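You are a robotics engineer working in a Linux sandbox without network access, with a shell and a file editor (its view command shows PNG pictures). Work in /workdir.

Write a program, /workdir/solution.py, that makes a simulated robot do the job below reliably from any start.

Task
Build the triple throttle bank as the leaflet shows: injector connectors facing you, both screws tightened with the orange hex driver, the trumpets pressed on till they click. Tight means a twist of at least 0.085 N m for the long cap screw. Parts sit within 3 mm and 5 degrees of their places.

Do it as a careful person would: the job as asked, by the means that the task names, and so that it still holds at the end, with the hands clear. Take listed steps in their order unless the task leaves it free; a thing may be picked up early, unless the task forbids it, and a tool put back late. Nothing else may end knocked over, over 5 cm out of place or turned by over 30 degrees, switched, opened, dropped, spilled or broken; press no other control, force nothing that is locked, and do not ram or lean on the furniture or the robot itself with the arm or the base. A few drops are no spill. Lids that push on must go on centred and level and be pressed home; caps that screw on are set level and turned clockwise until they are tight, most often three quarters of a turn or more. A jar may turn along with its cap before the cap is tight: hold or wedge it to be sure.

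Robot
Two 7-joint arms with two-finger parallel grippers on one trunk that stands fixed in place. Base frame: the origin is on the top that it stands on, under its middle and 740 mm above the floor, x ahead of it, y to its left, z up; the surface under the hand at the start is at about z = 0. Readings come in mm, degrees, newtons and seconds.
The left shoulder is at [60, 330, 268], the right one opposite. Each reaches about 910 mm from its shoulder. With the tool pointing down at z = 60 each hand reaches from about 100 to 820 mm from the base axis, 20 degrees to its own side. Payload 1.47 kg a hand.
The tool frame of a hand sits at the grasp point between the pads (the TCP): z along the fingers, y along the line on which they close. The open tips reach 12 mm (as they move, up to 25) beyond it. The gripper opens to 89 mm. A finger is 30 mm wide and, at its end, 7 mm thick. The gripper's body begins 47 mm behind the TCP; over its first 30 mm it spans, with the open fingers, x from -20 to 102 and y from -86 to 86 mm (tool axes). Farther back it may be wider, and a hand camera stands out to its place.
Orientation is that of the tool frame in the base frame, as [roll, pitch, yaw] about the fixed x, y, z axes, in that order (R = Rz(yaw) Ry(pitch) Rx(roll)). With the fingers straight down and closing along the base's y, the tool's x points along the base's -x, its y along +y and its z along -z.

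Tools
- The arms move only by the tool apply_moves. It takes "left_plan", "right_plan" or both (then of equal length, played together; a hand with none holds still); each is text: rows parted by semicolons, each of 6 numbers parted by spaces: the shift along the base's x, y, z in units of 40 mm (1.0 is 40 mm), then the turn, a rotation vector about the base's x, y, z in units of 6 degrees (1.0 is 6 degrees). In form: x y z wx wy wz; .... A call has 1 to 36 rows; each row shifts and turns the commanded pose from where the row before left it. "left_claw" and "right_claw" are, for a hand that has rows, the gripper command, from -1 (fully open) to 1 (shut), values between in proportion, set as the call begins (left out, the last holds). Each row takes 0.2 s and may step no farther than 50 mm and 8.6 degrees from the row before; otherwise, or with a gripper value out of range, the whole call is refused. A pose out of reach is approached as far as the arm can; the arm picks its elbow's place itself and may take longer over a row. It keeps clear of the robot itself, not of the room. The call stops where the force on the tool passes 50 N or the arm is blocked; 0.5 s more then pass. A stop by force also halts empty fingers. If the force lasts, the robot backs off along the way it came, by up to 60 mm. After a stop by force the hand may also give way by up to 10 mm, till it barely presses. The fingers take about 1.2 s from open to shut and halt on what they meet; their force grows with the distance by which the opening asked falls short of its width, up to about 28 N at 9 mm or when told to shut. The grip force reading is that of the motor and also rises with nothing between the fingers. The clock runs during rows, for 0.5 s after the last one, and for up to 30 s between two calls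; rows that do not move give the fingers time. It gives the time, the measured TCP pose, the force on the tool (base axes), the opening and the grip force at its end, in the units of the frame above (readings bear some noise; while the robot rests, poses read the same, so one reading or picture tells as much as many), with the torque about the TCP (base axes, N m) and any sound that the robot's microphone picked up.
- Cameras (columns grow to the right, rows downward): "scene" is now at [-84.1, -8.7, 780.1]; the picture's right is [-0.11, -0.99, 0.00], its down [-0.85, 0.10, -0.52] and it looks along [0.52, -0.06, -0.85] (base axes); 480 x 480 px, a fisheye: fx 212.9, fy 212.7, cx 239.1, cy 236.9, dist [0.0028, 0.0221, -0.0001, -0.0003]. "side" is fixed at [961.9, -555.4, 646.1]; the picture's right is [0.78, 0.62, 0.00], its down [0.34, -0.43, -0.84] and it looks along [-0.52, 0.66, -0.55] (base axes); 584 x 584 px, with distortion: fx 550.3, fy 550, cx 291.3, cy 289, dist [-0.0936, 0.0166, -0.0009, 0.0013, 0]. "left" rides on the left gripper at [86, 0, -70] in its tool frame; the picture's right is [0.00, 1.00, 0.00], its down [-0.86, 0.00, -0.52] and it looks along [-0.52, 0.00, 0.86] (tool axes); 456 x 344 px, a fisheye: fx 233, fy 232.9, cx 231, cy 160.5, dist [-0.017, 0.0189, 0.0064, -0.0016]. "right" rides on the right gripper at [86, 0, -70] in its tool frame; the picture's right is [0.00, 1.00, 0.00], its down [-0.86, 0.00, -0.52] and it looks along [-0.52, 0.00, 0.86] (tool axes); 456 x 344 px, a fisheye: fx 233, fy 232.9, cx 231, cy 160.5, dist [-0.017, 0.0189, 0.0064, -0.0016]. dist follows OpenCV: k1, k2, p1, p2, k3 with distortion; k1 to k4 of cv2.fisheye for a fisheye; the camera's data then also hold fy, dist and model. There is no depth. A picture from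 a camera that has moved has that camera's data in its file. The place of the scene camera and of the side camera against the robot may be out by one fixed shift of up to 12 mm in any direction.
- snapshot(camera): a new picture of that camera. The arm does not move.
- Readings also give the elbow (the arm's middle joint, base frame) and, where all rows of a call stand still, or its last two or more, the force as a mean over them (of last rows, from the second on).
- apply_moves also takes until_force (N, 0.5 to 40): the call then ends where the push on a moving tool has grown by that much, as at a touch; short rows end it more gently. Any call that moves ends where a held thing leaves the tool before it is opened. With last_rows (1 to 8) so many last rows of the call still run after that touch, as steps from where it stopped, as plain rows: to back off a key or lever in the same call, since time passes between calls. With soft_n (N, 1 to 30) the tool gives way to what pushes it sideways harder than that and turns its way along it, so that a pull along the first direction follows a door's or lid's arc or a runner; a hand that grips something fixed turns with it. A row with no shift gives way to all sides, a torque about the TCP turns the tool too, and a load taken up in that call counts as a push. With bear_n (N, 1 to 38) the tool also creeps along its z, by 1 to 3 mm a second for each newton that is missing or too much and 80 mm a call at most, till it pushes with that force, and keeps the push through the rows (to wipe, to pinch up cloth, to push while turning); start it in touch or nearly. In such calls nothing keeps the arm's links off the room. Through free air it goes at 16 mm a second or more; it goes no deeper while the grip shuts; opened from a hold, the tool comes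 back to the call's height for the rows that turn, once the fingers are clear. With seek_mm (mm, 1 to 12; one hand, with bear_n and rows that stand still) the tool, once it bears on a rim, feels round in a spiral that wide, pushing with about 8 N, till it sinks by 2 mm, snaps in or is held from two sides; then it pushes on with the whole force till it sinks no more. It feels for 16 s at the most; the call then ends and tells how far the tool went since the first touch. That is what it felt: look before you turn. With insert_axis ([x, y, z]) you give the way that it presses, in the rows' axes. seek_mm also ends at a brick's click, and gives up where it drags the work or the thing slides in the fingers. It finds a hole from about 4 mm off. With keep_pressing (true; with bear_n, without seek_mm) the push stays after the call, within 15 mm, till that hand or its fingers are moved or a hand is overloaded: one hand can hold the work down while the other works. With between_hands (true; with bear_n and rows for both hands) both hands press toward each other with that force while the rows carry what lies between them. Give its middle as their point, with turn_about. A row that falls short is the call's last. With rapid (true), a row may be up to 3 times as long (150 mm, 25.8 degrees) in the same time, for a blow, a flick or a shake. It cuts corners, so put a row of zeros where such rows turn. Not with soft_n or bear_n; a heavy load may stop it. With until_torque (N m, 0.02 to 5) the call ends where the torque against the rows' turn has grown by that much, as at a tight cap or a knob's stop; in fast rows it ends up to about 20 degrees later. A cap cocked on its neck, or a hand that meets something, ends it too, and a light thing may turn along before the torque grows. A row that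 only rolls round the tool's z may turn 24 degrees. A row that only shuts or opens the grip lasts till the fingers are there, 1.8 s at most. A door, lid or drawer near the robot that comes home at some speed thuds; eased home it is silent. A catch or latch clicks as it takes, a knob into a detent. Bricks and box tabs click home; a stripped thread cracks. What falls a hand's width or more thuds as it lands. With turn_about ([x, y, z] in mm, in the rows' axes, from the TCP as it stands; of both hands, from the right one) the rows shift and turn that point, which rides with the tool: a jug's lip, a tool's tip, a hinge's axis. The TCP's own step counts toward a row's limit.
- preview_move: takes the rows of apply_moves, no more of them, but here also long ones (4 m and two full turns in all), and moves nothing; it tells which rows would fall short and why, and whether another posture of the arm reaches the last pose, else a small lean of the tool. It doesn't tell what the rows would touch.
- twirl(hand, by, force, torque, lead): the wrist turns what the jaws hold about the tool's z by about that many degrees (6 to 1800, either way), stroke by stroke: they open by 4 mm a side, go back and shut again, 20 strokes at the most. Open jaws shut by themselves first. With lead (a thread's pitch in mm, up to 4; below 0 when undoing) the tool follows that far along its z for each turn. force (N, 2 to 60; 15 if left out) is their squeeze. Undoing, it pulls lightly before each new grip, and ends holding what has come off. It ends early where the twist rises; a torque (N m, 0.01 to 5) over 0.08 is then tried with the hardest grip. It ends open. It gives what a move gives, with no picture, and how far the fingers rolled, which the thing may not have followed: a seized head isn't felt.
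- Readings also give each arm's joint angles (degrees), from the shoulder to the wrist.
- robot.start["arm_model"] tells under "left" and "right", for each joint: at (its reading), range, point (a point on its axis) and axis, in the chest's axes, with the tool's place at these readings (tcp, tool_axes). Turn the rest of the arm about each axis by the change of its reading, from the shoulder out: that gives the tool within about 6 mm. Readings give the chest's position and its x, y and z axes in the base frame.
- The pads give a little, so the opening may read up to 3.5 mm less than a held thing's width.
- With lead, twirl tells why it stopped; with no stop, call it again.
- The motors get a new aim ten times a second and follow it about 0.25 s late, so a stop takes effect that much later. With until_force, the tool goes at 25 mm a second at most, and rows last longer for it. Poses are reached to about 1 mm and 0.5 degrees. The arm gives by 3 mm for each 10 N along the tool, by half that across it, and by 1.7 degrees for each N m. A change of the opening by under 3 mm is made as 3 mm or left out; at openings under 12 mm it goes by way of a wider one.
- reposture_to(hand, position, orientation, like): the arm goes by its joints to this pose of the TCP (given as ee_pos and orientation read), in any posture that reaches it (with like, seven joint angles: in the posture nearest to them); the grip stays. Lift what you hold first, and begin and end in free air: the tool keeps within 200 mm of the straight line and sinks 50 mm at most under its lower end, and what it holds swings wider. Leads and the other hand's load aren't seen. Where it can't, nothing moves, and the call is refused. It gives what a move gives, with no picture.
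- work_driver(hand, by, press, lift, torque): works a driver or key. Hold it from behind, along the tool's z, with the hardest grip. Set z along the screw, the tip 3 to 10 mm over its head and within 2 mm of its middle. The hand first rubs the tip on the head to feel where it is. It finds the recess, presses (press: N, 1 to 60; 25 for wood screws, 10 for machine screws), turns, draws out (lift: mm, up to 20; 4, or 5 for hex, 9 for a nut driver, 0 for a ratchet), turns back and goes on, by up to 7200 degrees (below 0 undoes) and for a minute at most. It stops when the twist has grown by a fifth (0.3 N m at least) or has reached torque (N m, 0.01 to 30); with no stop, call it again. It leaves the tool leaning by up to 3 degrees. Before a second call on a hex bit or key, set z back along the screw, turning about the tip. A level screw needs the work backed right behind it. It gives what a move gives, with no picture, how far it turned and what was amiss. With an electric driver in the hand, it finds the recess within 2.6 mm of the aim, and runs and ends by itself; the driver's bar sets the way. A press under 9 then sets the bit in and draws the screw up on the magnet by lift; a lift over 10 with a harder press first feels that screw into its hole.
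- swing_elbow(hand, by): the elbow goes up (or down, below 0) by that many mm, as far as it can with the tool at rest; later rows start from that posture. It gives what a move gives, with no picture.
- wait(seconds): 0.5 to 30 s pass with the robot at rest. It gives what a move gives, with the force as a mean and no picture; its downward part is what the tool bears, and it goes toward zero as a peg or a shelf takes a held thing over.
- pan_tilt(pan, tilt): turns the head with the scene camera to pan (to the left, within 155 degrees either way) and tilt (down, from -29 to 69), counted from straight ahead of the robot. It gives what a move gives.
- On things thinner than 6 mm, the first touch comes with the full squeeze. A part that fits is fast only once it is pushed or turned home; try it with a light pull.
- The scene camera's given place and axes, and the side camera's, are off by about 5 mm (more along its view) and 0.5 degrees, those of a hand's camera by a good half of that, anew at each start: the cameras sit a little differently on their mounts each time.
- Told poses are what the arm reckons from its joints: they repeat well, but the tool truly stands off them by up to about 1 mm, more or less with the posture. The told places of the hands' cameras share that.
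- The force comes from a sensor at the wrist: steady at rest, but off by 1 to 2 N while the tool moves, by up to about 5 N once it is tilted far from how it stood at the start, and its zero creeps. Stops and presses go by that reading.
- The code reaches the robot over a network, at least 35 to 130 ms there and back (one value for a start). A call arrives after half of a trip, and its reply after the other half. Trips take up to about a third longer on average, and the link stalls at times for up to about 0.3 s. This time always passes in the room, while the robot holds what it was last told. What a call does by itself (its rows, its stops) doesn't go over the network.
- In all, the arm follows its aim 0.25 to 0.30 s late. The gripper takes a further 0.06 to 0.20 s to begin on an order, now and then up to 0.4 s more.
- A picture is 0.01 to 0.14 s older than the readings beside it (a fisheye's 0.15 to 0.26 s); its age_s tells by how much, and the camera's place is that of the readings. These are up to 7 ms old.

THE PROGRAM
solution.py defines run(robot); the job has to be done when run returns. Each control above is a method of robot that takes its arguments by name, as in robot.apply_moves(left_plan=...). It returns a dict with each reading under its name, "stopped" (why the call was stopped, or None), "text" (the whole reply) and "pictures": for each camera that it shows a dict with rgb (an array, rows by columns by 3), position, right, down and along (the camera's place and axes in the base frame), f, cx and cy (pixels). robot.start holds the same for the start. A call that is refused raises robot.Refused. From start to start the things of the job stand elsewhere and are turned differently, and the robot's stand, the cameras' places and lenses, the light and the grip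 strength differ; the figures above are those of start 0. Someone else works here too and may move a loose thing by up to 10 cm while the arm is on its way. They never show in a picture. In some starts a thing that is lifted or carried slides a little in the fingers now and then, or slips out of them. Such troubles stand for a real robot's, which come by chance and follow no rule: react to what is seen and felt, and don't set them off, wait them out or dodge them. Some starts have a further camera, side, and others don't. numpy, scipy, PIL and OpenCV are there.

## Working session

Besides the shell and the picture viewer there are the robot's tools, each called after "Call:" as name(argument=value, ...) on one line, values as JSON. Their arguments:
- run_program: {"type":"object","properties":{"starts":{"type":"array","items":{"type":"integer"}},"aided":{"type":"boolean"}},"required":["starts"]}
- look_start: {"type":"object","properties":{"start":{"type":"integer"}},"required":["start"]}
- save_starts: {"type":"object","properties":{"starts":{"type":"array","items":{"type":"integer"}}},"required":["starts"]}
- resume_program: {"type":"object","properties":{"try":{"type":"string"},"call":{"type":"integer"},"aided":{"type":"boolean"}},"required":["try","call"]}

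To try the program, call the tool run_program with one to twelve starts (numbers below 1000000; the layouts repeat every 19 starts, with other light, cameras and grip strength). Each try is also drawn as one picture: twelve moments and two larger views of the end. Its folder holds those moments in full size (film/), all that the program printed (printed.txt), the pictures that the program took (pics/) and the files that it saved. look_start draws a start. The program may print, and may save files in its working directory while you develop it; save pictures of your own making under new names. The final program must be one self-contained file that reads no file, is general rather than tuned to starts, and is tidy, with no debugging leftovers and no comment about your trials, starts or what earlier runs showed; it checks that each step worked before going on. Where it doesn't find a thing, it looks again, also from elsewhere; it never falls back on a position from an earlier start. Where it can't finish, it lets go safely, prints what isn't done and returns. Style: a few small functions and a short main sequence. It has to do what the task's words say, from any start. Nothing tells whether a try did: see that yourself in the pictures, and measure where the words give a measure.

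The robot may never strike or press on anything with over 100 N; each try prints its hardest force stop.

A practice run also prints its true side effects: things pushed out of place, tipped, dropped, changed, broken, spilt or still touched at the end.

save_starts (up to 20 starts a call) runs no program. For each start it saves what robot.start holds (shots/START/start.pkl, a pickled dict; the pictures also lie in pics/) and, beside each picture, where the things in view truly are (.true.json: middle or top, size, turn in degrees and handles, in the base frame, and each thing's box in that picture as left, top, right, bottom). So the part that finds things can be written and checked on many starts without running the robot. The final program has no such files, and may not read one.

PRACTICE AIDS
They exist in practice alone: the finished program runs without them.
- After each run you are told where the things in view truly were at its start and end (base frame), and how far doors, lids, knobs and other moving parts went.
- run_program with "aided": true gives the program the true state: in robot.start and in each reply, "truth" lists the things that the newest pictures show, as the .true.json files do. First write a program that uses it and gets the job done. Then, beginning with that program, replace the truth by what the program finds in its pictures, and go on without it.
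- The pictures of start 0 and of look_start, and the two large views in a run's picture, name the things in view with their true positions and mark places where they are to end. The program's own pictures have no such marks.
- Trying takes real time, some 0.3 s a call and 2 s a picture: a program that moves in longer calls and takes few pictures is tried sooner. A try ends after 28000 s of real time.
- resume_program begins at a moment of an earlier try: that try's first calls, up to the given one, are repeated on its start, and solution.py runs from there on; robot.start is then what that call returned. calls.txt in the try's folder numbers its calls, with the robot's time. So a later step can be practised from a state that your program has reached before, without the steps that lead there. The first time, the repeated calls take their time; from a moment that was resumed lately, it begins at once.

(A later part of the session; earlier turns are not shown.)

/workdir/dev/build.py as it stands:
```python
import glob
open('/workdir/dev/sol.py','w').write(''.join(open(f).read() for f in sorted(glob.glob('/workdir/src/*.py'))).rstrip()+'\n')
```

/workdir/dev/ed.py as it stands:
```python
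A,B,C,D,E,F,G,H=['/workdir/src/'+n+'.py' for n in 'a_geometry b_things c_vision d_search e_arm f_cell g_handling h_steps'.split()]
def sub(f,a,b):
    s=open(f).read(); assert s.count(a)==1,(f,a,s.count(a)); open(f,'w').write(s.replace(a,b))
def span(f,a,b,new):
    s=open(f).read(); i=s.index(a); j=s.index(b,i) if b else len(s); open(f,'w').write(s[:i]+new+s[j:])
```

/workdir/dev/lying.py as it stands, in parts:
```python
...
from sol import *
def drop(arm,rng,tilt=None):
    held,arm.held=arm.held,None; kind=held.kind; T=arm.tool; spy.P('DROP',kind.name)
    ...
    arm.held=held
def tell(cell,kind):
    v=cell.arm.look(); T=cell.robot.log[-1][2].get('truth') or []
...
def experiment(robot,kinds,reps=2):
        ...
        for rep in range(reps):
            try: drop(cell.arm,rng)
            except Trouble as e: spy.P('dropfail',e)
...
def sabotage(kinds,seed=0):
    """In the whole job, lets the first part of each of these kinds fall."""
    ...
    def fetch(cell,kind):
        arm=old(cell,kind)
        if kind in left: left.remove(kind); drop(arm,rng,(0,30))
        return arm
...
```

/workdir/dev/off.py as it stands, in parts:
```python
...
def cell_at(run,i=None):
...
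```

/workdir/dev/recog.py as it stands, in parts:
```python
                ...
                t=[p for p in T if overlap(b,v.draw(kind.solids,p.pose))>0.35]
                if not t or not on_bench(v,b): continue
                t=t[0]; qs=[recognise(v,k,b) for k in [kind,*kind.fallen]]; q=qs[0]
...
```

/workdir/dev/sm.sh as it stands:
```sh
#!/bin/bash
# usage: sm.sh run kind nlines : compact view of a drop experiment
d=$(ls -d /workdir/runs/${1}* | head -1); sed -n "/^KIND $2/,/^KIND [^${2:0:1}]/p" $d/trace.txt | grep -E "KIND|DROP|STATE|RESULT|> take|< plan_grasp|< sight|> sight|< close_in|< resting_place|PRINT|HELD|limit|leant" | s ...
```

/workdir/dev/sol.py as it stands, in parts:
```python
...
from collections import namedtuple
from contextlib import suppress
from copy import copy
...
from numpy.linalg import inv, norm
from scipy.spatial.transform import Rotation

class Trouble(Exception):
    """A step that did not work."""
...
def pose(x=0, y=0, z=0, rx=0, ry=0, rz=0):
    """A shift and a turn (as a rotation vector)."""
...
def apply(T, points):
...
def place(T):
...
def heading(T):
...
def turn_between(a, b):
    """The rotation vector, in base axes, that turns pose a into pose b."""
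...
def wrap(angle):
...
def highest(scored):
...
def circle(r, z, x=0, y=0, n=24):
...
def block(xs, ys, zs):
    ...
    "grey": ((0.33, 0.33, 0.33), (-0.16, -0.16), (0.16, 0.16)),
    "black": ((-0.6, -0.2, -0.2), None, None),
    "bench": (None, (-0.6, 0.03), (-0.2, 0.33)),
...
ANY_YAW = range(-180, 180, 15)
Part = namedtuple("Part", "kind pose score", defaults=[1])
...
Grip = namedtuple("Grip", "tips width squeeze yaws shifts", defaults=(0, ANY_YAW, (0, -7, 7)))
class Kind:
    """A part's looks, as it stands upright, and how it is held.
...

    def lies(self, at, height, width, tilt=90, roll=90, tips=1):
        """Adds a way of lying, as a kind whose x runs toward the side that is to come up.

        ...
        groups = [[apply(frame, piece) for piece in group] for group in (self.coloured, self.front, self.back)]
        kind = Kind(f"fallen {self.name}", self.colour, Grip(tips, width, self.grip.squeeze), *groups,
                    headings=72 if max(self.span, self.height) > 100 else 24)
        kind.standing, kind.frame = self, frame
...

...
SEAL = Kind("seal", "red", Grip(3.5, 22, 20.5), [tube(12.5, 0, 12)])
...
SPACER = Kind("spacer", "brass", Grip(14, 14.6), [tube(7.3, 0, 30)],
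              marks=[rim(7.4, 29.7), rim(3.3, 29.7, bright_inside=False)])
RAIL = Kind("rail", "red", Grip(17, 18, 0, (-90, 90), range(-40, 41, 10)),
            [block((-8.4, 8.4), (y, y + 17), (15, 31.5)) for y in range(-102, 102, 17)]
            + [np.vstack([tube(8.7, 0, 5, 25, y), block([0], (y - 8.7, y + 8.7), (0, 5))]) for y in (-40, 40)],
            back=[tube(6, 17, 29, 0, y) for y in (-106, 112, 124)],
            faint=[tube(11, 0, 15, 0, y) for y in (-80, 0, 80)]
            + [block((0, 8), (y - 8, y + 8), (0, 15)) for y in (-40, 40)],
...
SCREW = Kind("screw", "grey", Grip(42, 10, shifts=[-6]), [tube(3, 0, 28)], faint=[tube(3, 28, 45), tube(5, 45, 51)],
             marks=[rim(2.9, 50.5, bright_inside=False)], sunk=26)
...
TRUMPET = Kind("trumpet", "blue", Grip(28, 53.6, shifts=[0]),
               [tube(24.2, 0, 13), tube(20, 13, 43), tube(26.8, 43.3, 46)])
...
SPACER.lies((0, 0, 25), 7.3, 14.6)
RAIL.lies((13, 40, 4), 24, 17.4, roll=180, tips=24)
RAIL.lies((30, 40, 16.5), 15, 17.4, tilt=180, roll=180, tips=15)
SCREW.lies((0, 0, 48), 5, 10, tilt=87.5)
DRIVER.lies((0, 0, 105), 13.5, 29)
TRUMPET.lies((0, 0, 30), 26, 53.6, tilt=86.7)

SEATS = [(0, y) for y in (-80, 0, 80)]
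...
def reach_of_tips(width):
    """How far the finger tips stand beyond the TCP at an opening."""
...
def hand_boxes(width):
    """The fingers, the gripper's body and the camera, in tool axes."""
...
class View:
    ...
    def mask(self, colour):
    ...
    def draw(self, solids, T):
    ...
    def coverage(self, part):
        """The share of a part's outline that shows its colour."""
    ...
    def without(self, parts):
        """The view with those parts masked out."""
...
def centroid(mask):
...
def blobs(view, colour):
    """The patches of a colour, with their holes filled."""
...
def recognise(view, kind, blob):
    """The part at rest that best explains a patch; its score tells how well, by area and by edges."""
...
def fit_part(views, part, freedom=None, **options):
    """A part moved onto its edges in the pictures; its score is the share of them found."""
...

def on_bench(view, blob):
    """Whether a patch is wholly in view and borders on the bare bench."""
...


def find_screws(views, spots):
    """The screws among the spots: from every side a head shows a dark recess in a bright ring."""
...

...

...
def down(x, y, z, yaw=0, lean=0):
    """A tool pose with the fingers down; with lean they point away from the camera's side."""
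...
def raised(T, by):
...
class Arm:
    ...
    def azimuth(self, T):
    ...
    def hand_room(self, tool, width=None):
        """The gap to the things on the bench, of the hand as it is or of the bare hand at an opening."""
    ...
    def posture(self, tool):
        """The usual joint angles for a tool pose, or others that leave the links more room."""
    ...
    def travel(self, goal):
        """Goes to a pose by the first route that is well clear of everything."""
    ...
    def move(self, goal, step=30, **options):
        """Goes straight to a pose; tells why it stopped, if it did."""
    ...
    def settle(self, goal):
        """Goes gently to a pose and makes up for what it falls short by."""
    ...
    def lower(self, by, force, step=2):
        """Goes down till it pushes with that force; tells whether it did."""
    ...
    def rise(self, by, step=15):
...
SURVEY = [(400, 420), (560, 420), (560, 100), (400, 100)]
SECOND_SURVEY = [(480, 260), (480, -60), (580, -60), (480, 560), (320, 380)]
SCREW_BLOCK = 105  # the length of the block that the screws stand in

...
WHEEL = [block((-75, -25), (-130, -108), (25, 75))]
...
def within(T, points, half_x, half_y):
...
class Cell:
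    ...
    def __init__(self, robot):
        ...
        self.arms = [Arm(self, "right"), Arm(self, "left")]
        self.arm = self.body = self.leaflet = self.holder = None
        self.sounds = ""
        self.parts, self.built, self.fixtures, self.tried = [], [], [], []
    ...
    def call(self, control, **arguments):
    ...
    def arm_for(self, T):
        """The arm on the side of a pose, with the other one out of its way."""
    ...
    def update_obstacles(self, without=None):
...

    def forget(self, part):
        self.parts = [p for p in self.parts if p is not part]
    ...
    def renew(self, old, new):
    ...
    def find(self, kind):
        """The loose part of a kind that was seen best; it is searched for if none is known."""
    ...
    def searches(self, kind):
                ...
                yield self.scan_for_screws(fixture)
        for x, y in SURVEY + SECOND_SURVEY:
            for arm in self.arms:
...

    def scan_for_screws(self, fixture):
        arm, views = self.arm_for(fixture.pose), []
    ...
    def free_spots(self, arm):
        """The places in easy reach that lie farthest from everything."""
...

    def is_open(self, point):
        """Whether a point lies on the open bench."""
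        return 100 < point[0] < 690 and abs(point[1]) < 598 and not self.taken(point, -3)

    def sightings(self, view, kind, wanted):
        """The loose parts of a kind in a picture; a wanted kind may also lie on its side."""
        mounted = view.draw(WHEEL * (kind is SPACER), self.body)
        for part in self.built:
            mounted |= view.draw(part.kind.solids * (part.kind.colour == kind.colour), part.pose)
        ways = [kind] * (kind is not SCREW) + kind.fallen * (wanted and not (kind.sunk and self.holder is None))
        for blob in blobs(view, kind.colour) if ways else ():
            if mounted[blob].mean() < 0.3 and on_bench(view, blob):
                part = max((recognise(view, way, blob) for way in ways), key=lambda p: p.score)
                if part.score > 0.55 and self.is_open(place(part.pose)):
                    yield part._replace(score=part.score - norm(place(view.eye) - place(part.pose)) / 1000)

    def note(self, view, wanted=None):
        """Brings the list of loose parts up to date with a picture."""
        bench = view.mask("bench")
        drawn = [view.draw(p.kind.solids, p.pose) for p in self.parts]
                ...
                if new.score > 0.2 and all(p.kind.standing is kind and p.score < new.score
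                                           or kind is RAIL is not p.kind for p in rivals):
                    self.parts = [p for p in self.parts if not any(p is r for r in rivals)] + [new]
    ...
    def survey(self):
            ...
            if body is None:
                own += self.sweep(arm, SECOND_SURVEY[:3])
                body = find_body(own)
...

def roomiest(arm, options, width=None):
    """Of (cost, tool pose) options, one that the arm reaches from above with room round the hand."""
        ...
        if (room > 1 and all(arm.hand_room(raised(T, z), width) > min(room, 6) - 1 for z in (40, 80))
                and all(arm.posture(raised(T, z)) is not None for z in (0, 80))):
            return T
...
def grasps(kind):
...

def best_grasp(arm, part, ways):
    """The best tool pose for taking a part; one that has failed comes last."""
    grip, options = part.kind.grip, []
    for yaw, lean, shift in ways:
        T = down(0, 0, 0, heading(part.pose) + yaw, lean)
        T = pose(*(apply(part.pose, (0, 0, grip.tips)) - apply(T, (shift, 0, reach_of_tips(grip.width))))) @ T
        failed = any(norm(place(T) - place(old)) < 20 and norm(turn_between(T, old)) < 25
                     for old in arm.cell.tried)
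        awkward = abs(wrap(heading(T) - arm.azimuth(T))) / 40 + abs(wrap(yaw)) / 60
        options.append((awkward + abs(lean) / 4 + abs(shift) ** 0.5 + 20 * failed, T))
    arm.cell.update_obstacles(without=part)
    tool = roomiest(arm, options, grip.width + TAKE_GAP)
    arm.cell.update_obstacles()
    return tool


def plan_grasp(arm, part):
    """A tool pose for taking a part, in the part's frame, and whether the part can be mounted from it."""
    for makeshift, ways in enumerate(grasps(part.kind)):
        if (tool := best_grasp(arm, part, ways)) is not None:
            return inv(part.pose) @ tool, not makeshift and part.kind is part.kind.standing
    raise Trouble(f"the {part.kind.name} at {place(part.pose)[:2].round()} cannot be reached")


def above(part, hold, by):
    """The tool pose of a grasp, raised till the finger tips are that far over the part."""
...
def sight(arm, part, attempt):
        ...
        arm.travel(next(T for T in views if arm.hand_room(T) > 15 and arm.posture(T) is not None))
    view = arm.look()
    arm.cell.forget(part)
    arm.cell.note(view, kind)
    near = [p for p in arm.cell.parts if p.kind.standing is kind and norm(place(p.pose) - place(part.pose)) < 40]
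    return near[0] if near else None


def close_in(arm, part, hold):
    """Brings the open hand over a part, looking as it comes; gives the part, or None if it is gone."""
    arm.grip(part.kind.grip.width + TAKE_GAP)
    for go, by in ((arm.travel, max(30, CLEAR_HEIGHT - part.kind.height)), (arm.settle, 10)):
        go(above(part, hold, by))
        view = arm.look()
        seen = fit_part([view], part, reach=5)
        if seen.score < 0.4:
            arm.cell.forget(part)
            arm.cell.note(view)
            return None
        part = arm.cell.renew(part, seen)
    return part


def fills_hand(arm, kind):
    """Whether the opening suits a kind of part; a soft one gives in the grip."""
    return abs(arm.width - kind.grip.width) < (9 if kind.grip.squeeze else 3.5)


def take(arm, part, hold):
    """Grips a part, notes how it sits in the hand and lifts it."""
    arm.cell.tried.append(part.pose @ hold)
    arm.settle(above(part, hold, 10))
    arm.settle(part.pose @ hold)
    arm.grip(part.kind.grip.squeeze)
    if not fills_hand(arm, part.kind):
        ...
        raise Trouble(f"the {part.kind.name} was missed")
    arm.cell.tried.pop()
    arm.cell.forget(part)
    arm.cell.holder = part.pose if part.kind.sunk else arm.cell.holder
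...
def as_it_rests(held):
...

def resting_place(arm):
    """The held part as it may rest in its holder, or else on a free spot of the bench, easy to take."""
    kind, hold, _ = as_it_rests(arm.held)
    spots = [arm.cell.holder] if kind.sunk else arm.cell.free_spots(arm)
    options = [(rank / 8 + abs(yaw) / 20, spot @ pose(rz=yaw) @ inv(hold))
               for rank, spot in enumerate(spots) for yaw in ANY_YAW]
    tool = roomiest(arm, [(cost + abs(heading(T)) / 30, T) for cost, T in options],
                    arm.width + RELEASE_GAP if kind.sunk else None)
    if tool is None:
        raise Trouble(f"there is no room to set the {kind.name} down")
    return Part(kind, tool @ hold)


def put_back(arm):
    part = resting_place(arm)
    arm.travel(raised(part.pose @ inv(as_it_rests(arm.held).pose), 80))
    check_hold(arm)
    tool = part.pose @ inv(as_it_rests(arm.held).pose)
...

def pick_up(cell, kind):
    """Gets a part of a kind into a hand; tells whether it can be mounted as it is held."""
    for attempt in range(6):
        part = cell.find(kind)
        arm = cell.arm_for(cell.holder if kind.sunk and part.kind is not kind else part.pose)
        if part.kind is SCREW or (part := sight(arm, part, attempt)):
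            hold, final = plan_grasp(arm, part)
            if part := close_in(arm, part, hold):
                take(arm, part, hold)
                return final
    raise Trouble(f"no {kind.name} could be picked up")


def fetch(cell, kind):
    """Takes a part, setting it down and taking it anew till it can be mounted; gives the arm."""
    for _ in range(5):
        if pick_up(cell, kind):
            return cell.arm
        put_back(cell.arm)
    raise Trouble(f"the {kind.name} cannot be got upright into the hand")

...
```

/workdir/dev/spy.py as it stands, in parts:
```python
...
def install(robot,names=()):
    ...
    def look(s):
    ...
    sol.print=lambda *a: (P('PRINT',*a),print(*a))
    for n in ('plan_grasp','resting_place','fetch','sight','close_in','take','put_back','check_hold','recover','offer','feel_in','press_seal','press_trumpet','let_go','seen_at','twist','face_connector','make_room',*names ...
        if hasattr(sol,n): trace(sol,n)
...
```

View /workdir/my/t29.png

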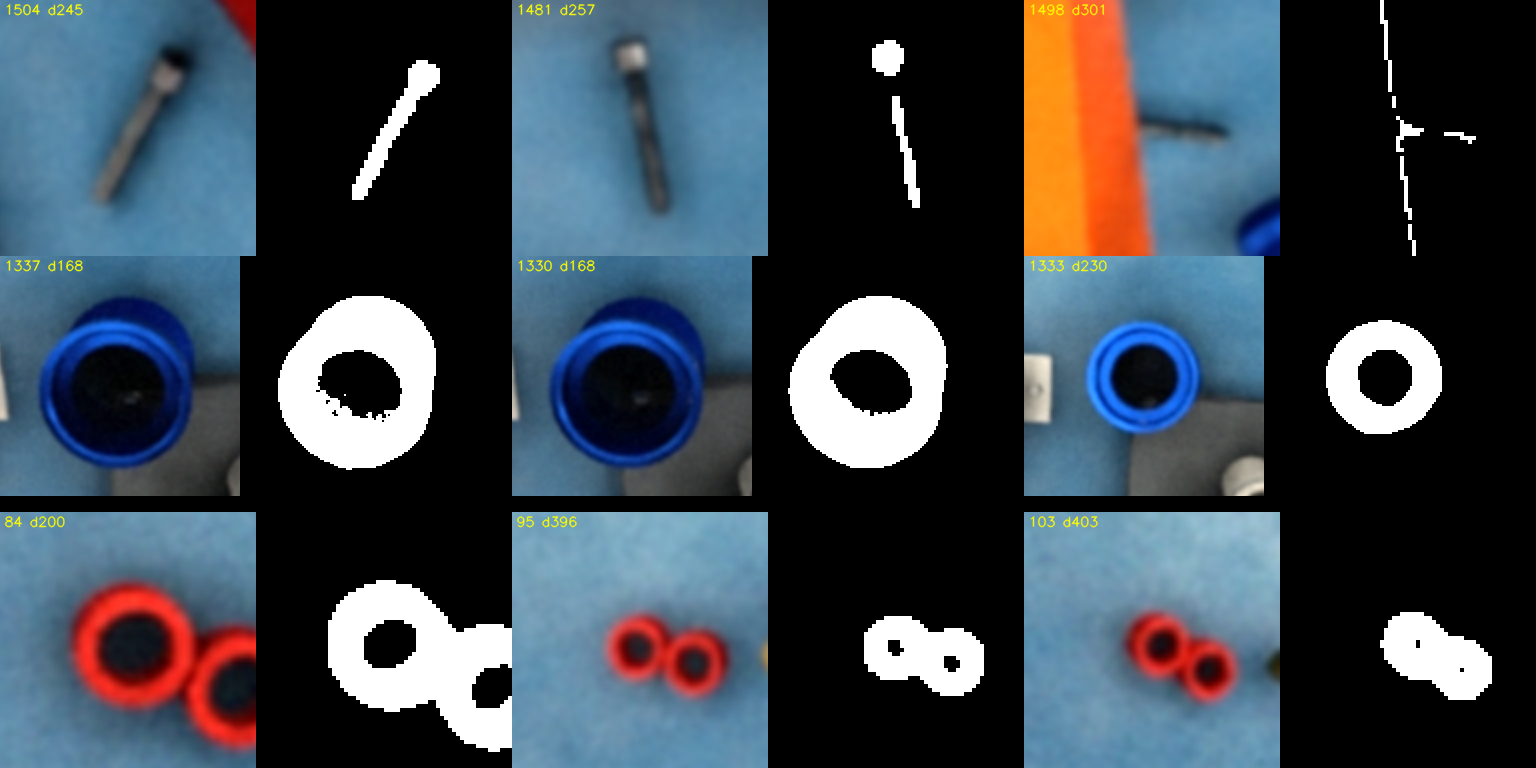

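```bash
cd /workdir/dev && python3 - <<'EOF'
from ed import *
# colours and kinds
sub(B,'''    "black":''','''    "steel": ((1, 0, -1), (-0.28, -0.16), (0.16, 0.3)),
    "black":''')
sub(B,"def lies(self, at, height, width, tilt=90, roll=90, tips=1):","def lies(self, at, height, width, tilt=90, roll=90, tips=1, colour=None):")
sub(B,'''        kind = Kind(f"fallen {self.name}", self.colour, Grip(tips, width, self.grip.squeeze), *groups,
                    headings''','''        kind = Kind(f"fallen {self.name}", colour or self.colour, Grip(tips, width, self.grip.squeeze), *groups,
                    headings''')
sub(B,"RAIL.lies((13, 40, 4), 24, 17.4, roll=180, tips=24)","RAIL.lies((13, 40, 4), 24, 17.4, tilt=94, roll=180, tips=24)")
sub(B,"SCREW.lies((0, 0, 48), 5, 10, tilt=87.5)",'SCREW.lies((0, 0, 48), 5, 10, tilt=87.5, colour="steel")')
sub(B,"TRUMPET.lies((0, 0, 30), 26, 53.6, tilt=86.7)\n","TRUMPET.lies((0, 0, 38), 26.5, 53.6, tilt=86.7, tips=8)\nTRUMPET.lies((0, 0, 24), 22, 48.4, tilt=180, tips=22)\n")
sub(B,"DRIVER.lies((0, 0, 105), 13.5, 29)","DRIVER.lies((0, 0, 105), 13.5, 30)")
# search
span(D,"def on_bench(","def find_screws",'''def on_bench(view, blob, body):
    """Whether a patch is wholly in view and borders on the bare bench or the front of the body's base."""
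    near = (cv2.dilate(np.uint8(blob), np.ones((13, 13))) > 0) & ~blob
    ground = view.mask("bench") | view.draw([block((20, 47), (-150, 150), [12])], body)
    return view.clear[near].mean() > 0.9 and ground[near].mean() > 0.2


''')
sub(F,"SECOND_SURVEY = [(480, 260), (480, -60), (580, -60), (480, 560), (320, 380)]\n","""SECOND_SURVEY = [(480, 260), (480, -60), (580, -60)]
SEARCH = block((360, 490, 620), range(-450, 451, 150), [210])
""")
sub(F,"SECOND_SURVEY[:3]","SECOND_SURVEY")
span(F,"        for x, y in SURVEY + SECOND_SURVEY:","    def scan_for_screws",'''        near = place(self.arm.tool)
        for spot in sorted(SEARCH, key=lambda spot: norm(spot - near) + 999 * (spot[1] * near[1] < 0)):
            with suppress(Trouble):
                self.arm_for(pose(*spot)).travel(down(*spot))
                self.note(self.arm.look(), kind)
            yield

''')
sub(F,"        self.arm = self.body = self.leaflet = self.holder = None\n","        self.arm, self.body, self.leaflet, self.holder = self.arms[0], None, None, None\n")
span(F,"    def is_open(","    def note(",'''    def is_open(self, point):
        """Whether a point lies on the bench, and neither under the leaflet nor amid the body."""
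        return (100 < point[0] < 700 and abs(point[1]) < 598 and not within(self.leaflet, point, 93, 207)
                and not within(self.body @ pose(-32), point, 50, 138))

    def sightings(self, view, kind, wanted):
        """The loose parts of a kind in a picture; a wanted kind may also have fallen over."""
        mounted = view.draw(WHEEL * (kind is SPACER), self.body)
        for part in self.built:
            mounted |= view.draw(part.kind.coloured * (part.kind.colour == kind.colour), part.pose)
        ways = [kind] * (kind is not SCREW) + kind.fallen * (wanted and not (kind.sunk and self.holder is None))
        alike = [p for p in self.parts if kind is SEAL and p.kind.standing is RAIL]
        for blob in blobs(view.without(alike), ways[0].colour) if ways else ():
            if mounted[blob].mean() < 0.3 and on_bench(view, blob, self.body):
                part = max((recognise(view, way, blob) for way in ways), key=lambda p: p.score)
                if part.score > 0.5 and self.is_open(place(part.pose)):
                    yield part._replace(score=part.score - norm(place(view.eye) - place(part.pose)) / 1000)

''')
sub(F,"or kind is RAIL is not p.kind for p in rivals","or kind is RAIL and p.kind.standing is SEAL for p in rivals")
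# handling
sub(G,'''def roomiest(arm, options, width=None):''','''def roomiest(arm, options, width=None, suits=lambda T: True):''')
sub(G,"for z in (0, 80))):","for z in (0, 80)) and suits(T)):")
span(G,"def best_grasp","def above(",'''def best_grasp(arm, part, ways):
    """The best tool pose for taking a part, if there is any; one that has failed comes last."""
    grip, options = part.kind.grip, []
    for yaw, lean, shift in ways:
        T = down(0, 0, 0, heading(part.pose) + yaw, lean)
        T = pose(*(apply(part.pose, (0, 0, grip.tips)) - apply(T, (shift, 0, reach_of_tips(grip.width))))) @ T
        failed = any(norm(place(T) - place(old)) < 20 and norm(turn_between(T, old)) < 25
                     for old in arm.cell.tried)
        awkward = abs(wrap(heading(T) - arm.azimuth(T))) / 40 + abs(wrap(yaw)) / 60
        options.append((awkward + abs(lean) / 4 + abs(shift) ** 0.5 + 20 * failed, T))
    with arm.cell.ignoring(part):
        return roomiest(arm, options, grip.width + TAKE_GAP)


def plan_grasp(arm, part):
    """A tool pose for taking a part, in the part's frame, and whether the part can be mounted from it."""
    for makeshift, ways in enumerate(grasps(part.kind)):
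        if (tool := best_grasp(arm, part, ways)) is not None:
            return inv(part.pose) @ tool, not makeshift and part.kind is part.kind.standing
    return None, False


''')
sub(F,'''    def forget(self, part):''','''    @contextmanager
    def ignoring(self, part):
        self.update_obstacles(without=part)
        yield
        self.update_obstacles()

    def forget(self, part):''')
sub(A,"import suppress","import contextmanager, suppress")
span(G,"    view = arm.look()\n    arm.cell.forget(part)\n    arm.cell.note(view, kind)","def close_in",'''    view = arm.look()
    arm.cell.forget(part)
    arm.cell.note(view, kind)
    near = [p for p in arm.cell.parts if p.kind.standing is kind and norm(place(p.pose) - place(part.pose)) < 40]
    if not near and view.coverage(part) > 0.6 and (seen := fit_part([view], part)).score > 0.5:
        return arm.cell.renew(part, seen)  # it touches something of its colour
    return min(near, key=lambda p: norm(place(p.pose) - place(part.pose)), default=None)


def draw_out(arm, part):
    """Draws a hemmed-in part toward the open bench, with the finger tips on top of it."""
    cell, width = arm.cell, 37 * (part.kind.standing is TRUMPET)
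    points = apply(part.pose, np.vstack(part.kind.solids))[::5]
    top = [*points[points[:, 2] > points[:, 2].max() - 5].mean(0)[:2], part.kind.height + reach_of_tips(width)]
    with cell.ignoring(part):
        ways = [(np.log(cdist(points[:, :2] + way[:2], cell.obstacles[:, :2]).min(1) + 1).mean(), way)
                for way in circle(15, 0) if cell.is_open(top + 8 * way)]
        way = 2.5 * highest(ways or [(0, np.zeros(3))])[1]
        tool = roomiest(arm, [(abs(yaw) / 40, down(*top, yaw)) for yaw in ANY_YAW], width + 1,
                        lambda T: arm.hand_room(pose(*way) @ T, width + 1) > 1)
    if tool is None or part.kind.sunk:
        raise Trouble(f"the {part.kind.name} at {place(part.pose)[:2].round()} cannot be reached")
    arm.grip(width)
    arm.travel(raised(tool, CLEAR_HEIGHT))
    arm.settle(raised(tool, 25))
    if arm.lower(32, 2, 1):
        arm.move(pose(*way) @ arm.tool, 3, until_force=10)
    arm.rise(CLEAR_HEIGHT, 10)
    cell.renew(part, part._replace(pose=pose(*way / 2) @ part.pose))
    cell.tried.clear()


''')
sub(A,"from scipy.spatial.transform","from scipy.spatial.distance import cdist\nfrom scipy.spatial.transform")
sub(G,"    arm.cell.tried.append(part.pose @ hold)\n","")
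sub(G,"    arm.cell.tried.pop()\n","    arm.cell.tried.clear()\n")
span(G,"def resting_place","def put_back",'''def resting_place(arm):
    """The held part as it may rest in its holder, or else on a free spot of the bench, easy to take."""
    def easy(T):
        return kind.sunk or best_grasp(arm, Part(kind, T @ hold), grasps(kind)[0]) is not None

    kind, hold, _ = as_it_rests(arm.held)
    spots = [arm.cell.holder] if kind.sunk else arm.cell.free_spots(arm)
    options = [(rank / 8 + abs(yaw) / 20, spot @ pose(rz=yaw) @ inv(hold))
               for rank, spot in enumerate(spots) for yaw in ANY_YAW]
    tool = roomiest(arm, [(cost + abs(heading(T)) / 30, T) for cost, T in options],
                    arm.width + RELEASE_GAP if kind.sunk else None, easy)
    if tool is None:
        raise Trouble(f"there is no room to set the {kind.name} down")
    return Part(kind, tool @ hold)


''')
span(G,"def pick_up","def fetch",'''def pick_up(cell, kind):
    """Gets a part of a kind into a hand; tells whether it can be mounted as it is held."""
    for attempt in range(8):
        part = cell.find(kind)
        arm = cell.arm_for(cell.holder if kind.sunk and part.kind is not kind else part.pose)
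        if part.kind is not SCREW and (part := sight(arm, part, attempt)) is None:
            continue
        hold, final = plan_grasp(arm, part)
        failures = sum(norm((place(T) - place(part.pose))[:2]) < 40 for T in cell.tried)
        if hold is None or failures > 2 and not part.kind.sunk:
            draw_out(arm, part)
            continue
        cell.tried.append(part.pose @ hold)
        if part := close_in(arm, part, hold):
            take(arm, part, hold)
            return final
    raise Trouble(f"no {kind.name} could be picked up")


''')
sub('/workdir/dev/spy.py',"'make_room',*names","'make_room','draw_out',*names")
sub('/workdir/dev/sm.sh',"> take|","> take|> draw_out|")
EOF
sed -i 's/on_bench(v,b)/on_bench(v,b,c.body)/' recog.py
cat > t30.py <<'EOF'
from t29 import *
ims=[]
for run,kind,at,i0,i1 in (('037_start10',SCREW,(453,432,4),1480,1600),('037_start4',SCREW,(385,390,4),1000,1500),('037_start10',TRUMPET,(509,119,29),1314,1340)):
    c=cell_at(run); c.built=[]
    for d,i,v,u in crops(run,'',at,i0,i1,5,20):
        ways=[kind]*(kind is not SCREW)+kind.fallen
        for b in blobs(v,ways[0].colour):
            if norm(centroid(b)-u)<20:
                ps=[recognise(v,k,b) for k in ways]; p=max(ps,key=lambda p:p.score)
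                print(run,i,round(d),[round(float(p.score),2) for p in ps],on_bench(v,b,c.body),p.pose is not None and apply(p.pose@p.kind.frame,(0,0,kind.height/2)))
        if kind is SCREW: print('   all:',[(place(p.pose)[:2].astype(int).tolist(),round(float(p.score),2)) for p in c.sightings(v,kind,True)])
EOF
python3 t30.py
```

```text
037_start10 1504 245 [0.71] True [452.3 431.    4. ]
   all: [([474, 435], 0.47)]
037_start10 1481 257 [0.64] True [453.6 431.3   4. ]
   all: [([475, 435], 0.38)]
   all: []
037_start10 1489 301 [0.63] True [452.7 430.6   4. ]
   all: [([474, 434], 0.33)]
037_start10 1587 301 [0.65] True [453.4 430.7   4. ]
   all: [([475, 434], 0.35)]
   all: []
   all: []
   all: []
   all: []
037_start4 1311 252 [0.78] True [383.  392.1   4. ]
   all: [([360, 390], 0.51)]
037_start10 1337 168 [0.69, 0.54, 0.64] True [507.9 121.1  23. ]
037_start10 1330 168 [0.7, 0.55, 0.64] True [508.3 121.2  23. ]
037_start10 1333 230 [0.88, 0.52, 0.64] True [512.6 120.9  23. ]
037_start10 1326 240 [0.75, 0.53, 0.68] True [512.6 120.7  23. ]
037_start10 1315 257 [0.8, 0.7, 0.75] True [504.5 118.1  23. ]
```

```bash
cd /workdir/dev && python3 - <<'EOF'
from ed import *
span('/workdir/dev/lying.py',"def drop(","def tell",'''def drop(arm,rng,tilt=None,plate=False):
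    held=arm.held; kind=held.kind; T=arm.tool; spy.P('DROP',kind.name,'plate' if plate else '')
    for _ in range(300):
        a=rng.choice([-1,1])*rng.uniform(*(tilt or {RAIL:(45,70),TRUMPET:(50,70),SEAL:(55,70)}.get(kind,(30,55))))
        at=apply(arm.body,(rng.uniform(45,65)+10*(kind.span>40),arm.side*rng.uniform(0,150),0)) if plate else (rng.uniform(380,540),arm.side*rng.uniform(150,420),0)
        G=down(*at,rng.uniform(-120,120))@(pose(rx=a) if kind is RAIL else pose(ry=a))
        P=apply(G@held.pose,kind.corners); G=pose(*(at-P.mean(0))[:2],rng.uniform(15,45)-P[:,2].min())@G
        low=min(apply(G,block(*b))[:,2].min() for b in hand_boxes(89 if kind is RAIL else kind.grip.width+12))
        G=raised(G,max(0,10-low))
        if arm.hand_room(G)>6 and arm.hand_room(G,kind.grip.width+(60 if kind is RAIL else 12))>6 and all(arm.posture(raised(G,z)) is not None for z in (0,80)): break
    else: raise Trouble('no drop pose')
    arm.travel(raised(G,80)); arm.move(G,10,until_force=8); arm.held=None
    arm.grip(min(89,kind.grip.width+(60 if kind is RAIL else 12))); arm.cell.call('wait',seconds=1); arm.rise(90); arm.grip(kind.grip.squeeze)
    arm.travel(down(max(place(G)[0],400),place(G)[1],190))
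    arm.held=held
''')
sub('/workdir/dev/lying.py',"try: drop(cell.arm,rng)","try: drop(cell.arm,rng,plate=rep==1)")
sub('/workdir/dev/lying.py',"        if kind in left: left.remove(kind); drop(arm,rng,(0,30))","        if kind in left: left.remove(kind); drop(arm,rng)")
EOF
python3 build.py; python3 dry.py 0 7 2
```

```text
7 ok {'link': (4, 'rail[ 560 -480]h-0l0'), 'j6': (25, 'spacer[ 316 -110]h83l0')} takes 19
2 ok {'link': (4, 'injector[ 305 -461]h-179l0'), 'j6': (24, 'seal[ 221 -348]h98l20')} takes 17
```

Call:
run_program(starts=[4,10], aided=true)

```text
start 4: the program ran to its end; ended at 2526 s after 1587 calls; force stops 0; side effects: bank driver is still touched; picture: runs/038_start4/film.png
truly, at the start (base frame, mm): seat seal middle [599.0, -99.0, 6.0], turned 42.0 degrees; rail injector middle [447.0, -211.0, 34.0], turned 135.0 degrees; seat seal middle [575.0, -480.0, 6.0], turned 2.0 degrees; rail injector middle [333.0, -167.0, 34.0], turned 47.0 degrees; seat seal middle [566.0, -172.0, 6.0], turned -50.0 degrees; rail injector middle [476.0, -459.0, 34.0], turned 70.0 degrees; rail spacer middle [542.0, -32.0, 15.0], turned -157.0 degrees; rail spacer middle [526.0, -317.0, 15.0], turned -35.0 degrees; fuel rail middle [574.0, 114.0, 16.0], turned 88.0 degrees; long cap screw middle [490.0, 203.0, 30.0], turned 90.0 degrees; long cap screw middle [490.0, 247.0, 30.0], turned 90.0 degrees; intake trumpet middle [372.0, 252.0, 23.0], turned -99.0 degrees; intake trumpet middle [563.0, 434.0, 23.0], turned -134.0 degrees; intake trumpet middle [424.0, 331.0, 23.0], turned -167.0 degrees; triple bank leaflet middle [185.0, -23.0, 133.0], turned 88.0 degrees; large hex driver middle [570.0, 325.0, 80.0], turned 90.0 degrees
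truly, at the end (base frame, mm): 
seal 0 OK 148
seal 1 OK 30
Trouble: no injector could be picked up.
Trouble: no injector could be picked up.
Trouble: no injector could be picked up.
injector 0 FAILED 574
spacer 0 OK 119
spacer 1 OK 75
rail 0 OK 99
rail 1 OK 71
Trouble: stopped (left hand): the arm was blocked (upper arm on something outside); the commanded pose is now the measured one.
Trouble: stopped (left hand): the arm was blocked (upper arm on something outside); the commanded pose is now the measured one.
Trouble: stopped (left hand): the arm was blocked; the commanded pose is now the measured one.
trumpet 0 FAILED 45
Trouble: stopped (left hand): the arm was blocked (upper arm on something outside); the commanded pose is now the measured one.
Trouble: stopped (left hand): the arm was blocked (upper arm on something outside); the commanded pose is now the measured one.
Trouble: there is no room to set the screw down.
Trouble: there is no room to set the screw down.
Trouble: there is no room to set the screw down.
screw 0 FAILED 190
Trouble: there is no room to set the screw down.
Trouble: there is no room to set the screw down.
driver 0 OK 159
Trouble: no driver could be picked up.
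Trouble: no driver could be picked up.
Trouble: it found no way there; nothing moved.
driver 1 FAILED 507
Trouble: it found no way there; nothing moved.
Trouble: it found no way there; nothing moved.
Trouble: it found no way there; nothing moved.
Trouble: it found no way there; nothing moved.

start 10: the program ran to its end; ended at 766 s after 550 calls; force stops 0; side effects: bank spacer1 is still touched; picture: runs/038_start10/film.png
truly, at the start (base frame, mm): seat seal middle [541.0, -240.0, 6.0], turned -88.0 degrees; rail injector middle [249.0, -178.0, 34.0], turned 154.0 degrees; seat seal middle [193.0, -354.0, 6.0], turned 89.0 degrees; rail injector middle [498.0, -17.0, 34.0], turned -68.0 degrees; seat seal middle [569.0, -290.0, 6.0], turned -114.0 degrees; rail injector middle [300.0, -314.0, 34.0], turned -60.0 degrees; rail spacer middle [573.0, -333.0, 15.0], turned 56.0 degrees; rail spacer middle [501.0, -461.0, 15.0], turned -169.0 degrees; fuel rail middle [604.0, -3.0, 16.0], turned 88.0 degrees; long cap screw middle [490.0, 203.0, 30.0], turned 90.0 degrees; long cap screw middle [490.0, 247.0, 30.0], turned 90.0 degrees; intake trumpet middle [598.0, 170.0, 23.0], turned 25.0 degrees; intake trumpet middle [412.0, 244.0, 23.0], turned 167.0 degrees; intake trumpet middle [361.0, 462.0, 23.0], turned -47.0 degrees; large hex driver middle [570.0, 325.0, 80.0], turned 90.0 degrees; triple bank leaflet middle [232.0, 81.0, 133.0], turned 91.0 degrees
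truly, at the end (base frame, mm): seat seal middle [501.0, -379.0, 6.0], turned -37.0 degrees; rail injector middle [249.0, -178.0, 34.0], turned 154.0 degrees; seat seal middle [193.0, -354.0, 6.0], turned 89.0 degrees; rail injector middle [527.0, 481.0, 34.0], turned 90.0 degrees; seat seal middle [569.0, -290.0, 6.0], turned -114.0 degrees; rail injector middle [300.0, -314.0, 34.0], turned -60.0 degrees; rail spacer middle [410.0, -480.0, 267.0], turned -94.0 degrees; rail spacer middle [501.0, -461.0, 15.0], turned -169.0 degrees; fuel rail middle [604.0, -3.0, 16.0], turned 88.0 degrees; long cap screw middle [490.0, 203.0, 30.0], turned 90.0 degrees; long cap screw middle [490.0, 247.0, 30.0], turned 90.0 degrees; intake trumpet middle [598.0, 170.0, 23.0], turned 25.0 degrees; intake trumpet middle [412.0, 244.0, 23.0], turned 167.0 degrees; intake trumpet middle [361.0, 462.0, 23.0], turned -47.0 degrees; large hex driver middle [570.0, 325.0, 80.0], turned 90.0 degrees
seal 0 OK 28
seal 1 OK 23
injector 0 OK 69
injector 1 OK 93
spacer 0 OK 83
Trouble: it found no way there; nothing moved.
Trouble: it found no way there; nothing moved.
Trouble: it found no way there; nothing moved.
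spacer 1 FAILED 205
Trouble: it found no way there; nothing moved.
Trouble: it found no way there; nothing moved.
Trouble: it found no way there; nothing moved.
Trouble: it found no way there; nothing moved.
Trouble: it found no way there; nothing moved.
Trouble: it found no way there; nothing moved.
Trouble: it found no way there; nothing moved.
Trouble: it found no way there; nothing moved.
Trouble: it found no way there; nothing moved.
Trouble: it found no way there; nothing moved.
Trouble: it found no way there; nothing moved.
Trouble: it found no way there; nothing moved.
Trouble: it found no way there; nothing moved.
Trouble: it found no way there; nothing moved.
Trouble: it found no way there; nothing moved.
Trouble: it found no way there; nothing moved.
```

```bash
cd /workdir/dev
grep -n "no way there" -B14 ../runs/038_start10/trace.txt | head -24 | cut -c1-330; ./sm.sh 038_start4 injector 34
```

```text
953-    = fit_part () fallen spacer[400.9 -480.0 -0.0 h177.1] s1.00 -> fallen spacer[400.6 -479.7 -0.0 h177.3] s1.00
954-  < close_in fallen spacer[400.6 -479.7 -0.0 h177.3] s1.00
955-  > take right fallen spacer[400.6 -479.7 -0.0 h177.3] s1.00 [3.6 0.0 29.9 h-0.0 t38.0]
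956-    #521 744s apply r [397.3 -479.1 29.6 h177.3 t37.8] F [ 0.3 -1.2 -0.2] w 26.8 {'until_force': 8} 
957-    #522 744s apply r [397.1 -480.4 29.9 h177.3 t37.9] F [ 0.4 -1.1 -0.3] w 26.8 {'until_force': 8} 
958-    #523 745s apply r [397.2 -479.4 29.7 h177.3 t37.8] F [ 0.3 -1.2 -0.1] w 26.8 {'until_force': 8} 
959-    #524 747s apply r [397.4 -478.9 30.4 h177.3 t37.8] F [ 0.1 -1.2 -0.3] w 15.2 {'right_claw': 1.0} 
960-    #526 look TRUE spacer [411.0, -480.0, 7.0] y-94.0 t90
961-    = fit_part () fallen spacer[400.6 -479.7 -0.0 h177.3] s1.00 -> fallen spacer[402.3 -478.9 -0.0 h176.2] s1.00
962-    #527 749s apply r [396.3 -479.6 39.9 h177.3 t37.8] F [ 0.4 -0.8 -0.7] w 15.2  
963-    #528 750s apply r [396.2 -479.0 110.4 h177.3 t38.0] F [ 0.2 -0.7 -0.9] w 15.2  
964-  > put_back right
965-    > resting_place right
966-    < resting_place spacer[500.0 -260.0 0.0 h0.0] s1.00
967:    REFUSED reposture_to {'hand': 'right', 'position': [396.19852303202066, -479.01655992704303, 150.0], 'orientation': [179.9, 38.0, 177.3], 'like': [0.0, -30.319597561950133, -23.067027321219143, 170.79025438520893, 44.593846551013826, 2.193464616103455, 114.70846586455036]} it found no way there; nothing moved
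968:    ! put_back it found no way there; nothing moved
969:  ! fetch it found no way there; nothing moved
970:PRINT Trouble: it found no way there; nothing moved.
971-> recover 
972-  #530 753s apply r [397.1 -479.3 170.2 h177.3 t38.0] F [ 0.5 -1.1 -0.8] w 15.2  
973-  > put_back right
974-    > resting_place right
975-    < resting_place spacer[500.0 -260.0 0.0 h0.0] s1.00
976:    REFUSED reposture_to {'hand': 'right', 'position': [500.34005141177283, -236.88988929921138, 109.90061446493787], 'orientation': [177.97131081146617, -52.18586371382137, -88.55514424954005], 'like': [30.0, 27.033390382500386, 2.478799067752959, 109.43065527926336, -42.721582500521635, 82.21908919373067, 143.4647047275700
KIND injector
> sight right injector[441.0 -216.2 0.0 h42.0] s0.63 0
< sight injector[440.9 -217.0 0.0 h44.0] s0.51
< plan_grasp ([0.0 -0.0 79.9 h-15.0] True)
< close_in injector[441.2 -217.4 0.0 h44.6] s0.88
> take right injector[441.2 -217.4 0.0 h44.6] s0.88 [0.0 -0.0 79.9 h-15.0]
DROP injector 
#264 HELD injector err(tool) [-20.5   6.2 130.1] tilt 90 dyaw -105 w 0.0
STATE [([423.0, -304.0, 15.0], 90), ([333.0, -167.0, 34.0], 0), ([476.0, -459.0, 34.0], 0)]
> sight right fallen injector[419.5 -295.5 0.0 h87.7] s0.43 0
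< sight fallen injector[419.8 -296.2 0.0 h88.9] s0.51
< plan_grasp (None False)
> draw_out right fallen injector[419.8 -296.2 0.0 h88.9] s0.51
> sight right fallen injector[438.6 -296.2 0.0 h88.9] s0.51 1
< sight fallen injector[427.1 -298.0 -0.0 h87.5] s0.48
< plan_grasp (None False)
> draw_out right fallen injector[427.1 -298.0 -0.0 h87.5] s0.48
> sight right fallen injector[445.8 -298.0 -0.0 h87.5] s0.48 2
< sight fallen injector[430.5 -297.9 0.0 h86.2] s0.40
< plan_grasp (None False)
> draw_out right fallen injector[430.5 -297.9 0.0 h86.2] s0.40
> sight right fallen injector[449.3 -297.9 0.0 h86.2] s0.40 3
< sight fallen injector[429.9 -297.2 0.0 h89.5] s0.47
< plan_grasp (None False)
> draw_out right fallen injector[429.9 -297.2 0.0 h89.5] s0.47
> sight right fallen injector[448.6 -297.2 0.0 h89.5] s0.47 4
< sight fallen injector[427.3 -297.4 0.0 h85.4] s0.49
< plan_grasp (None False)
> draw_out right fallen injector[427.3 -297.4 0.0 h85.4] s0.49
> sight right fallen injector[446.0 -297.4 0.0 h85.4] s0.49 5
< sight fallen injector[427.6 -297.9 0.0 h84.7] s0.41
< plan_grasp (None False)
> draw_out right fallen injector[427.6 -297.9 0.0 h84.7] s0.41
> sight right fallen injector[446.4 -297.9 0.0 h84.7] s0.41 6
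```

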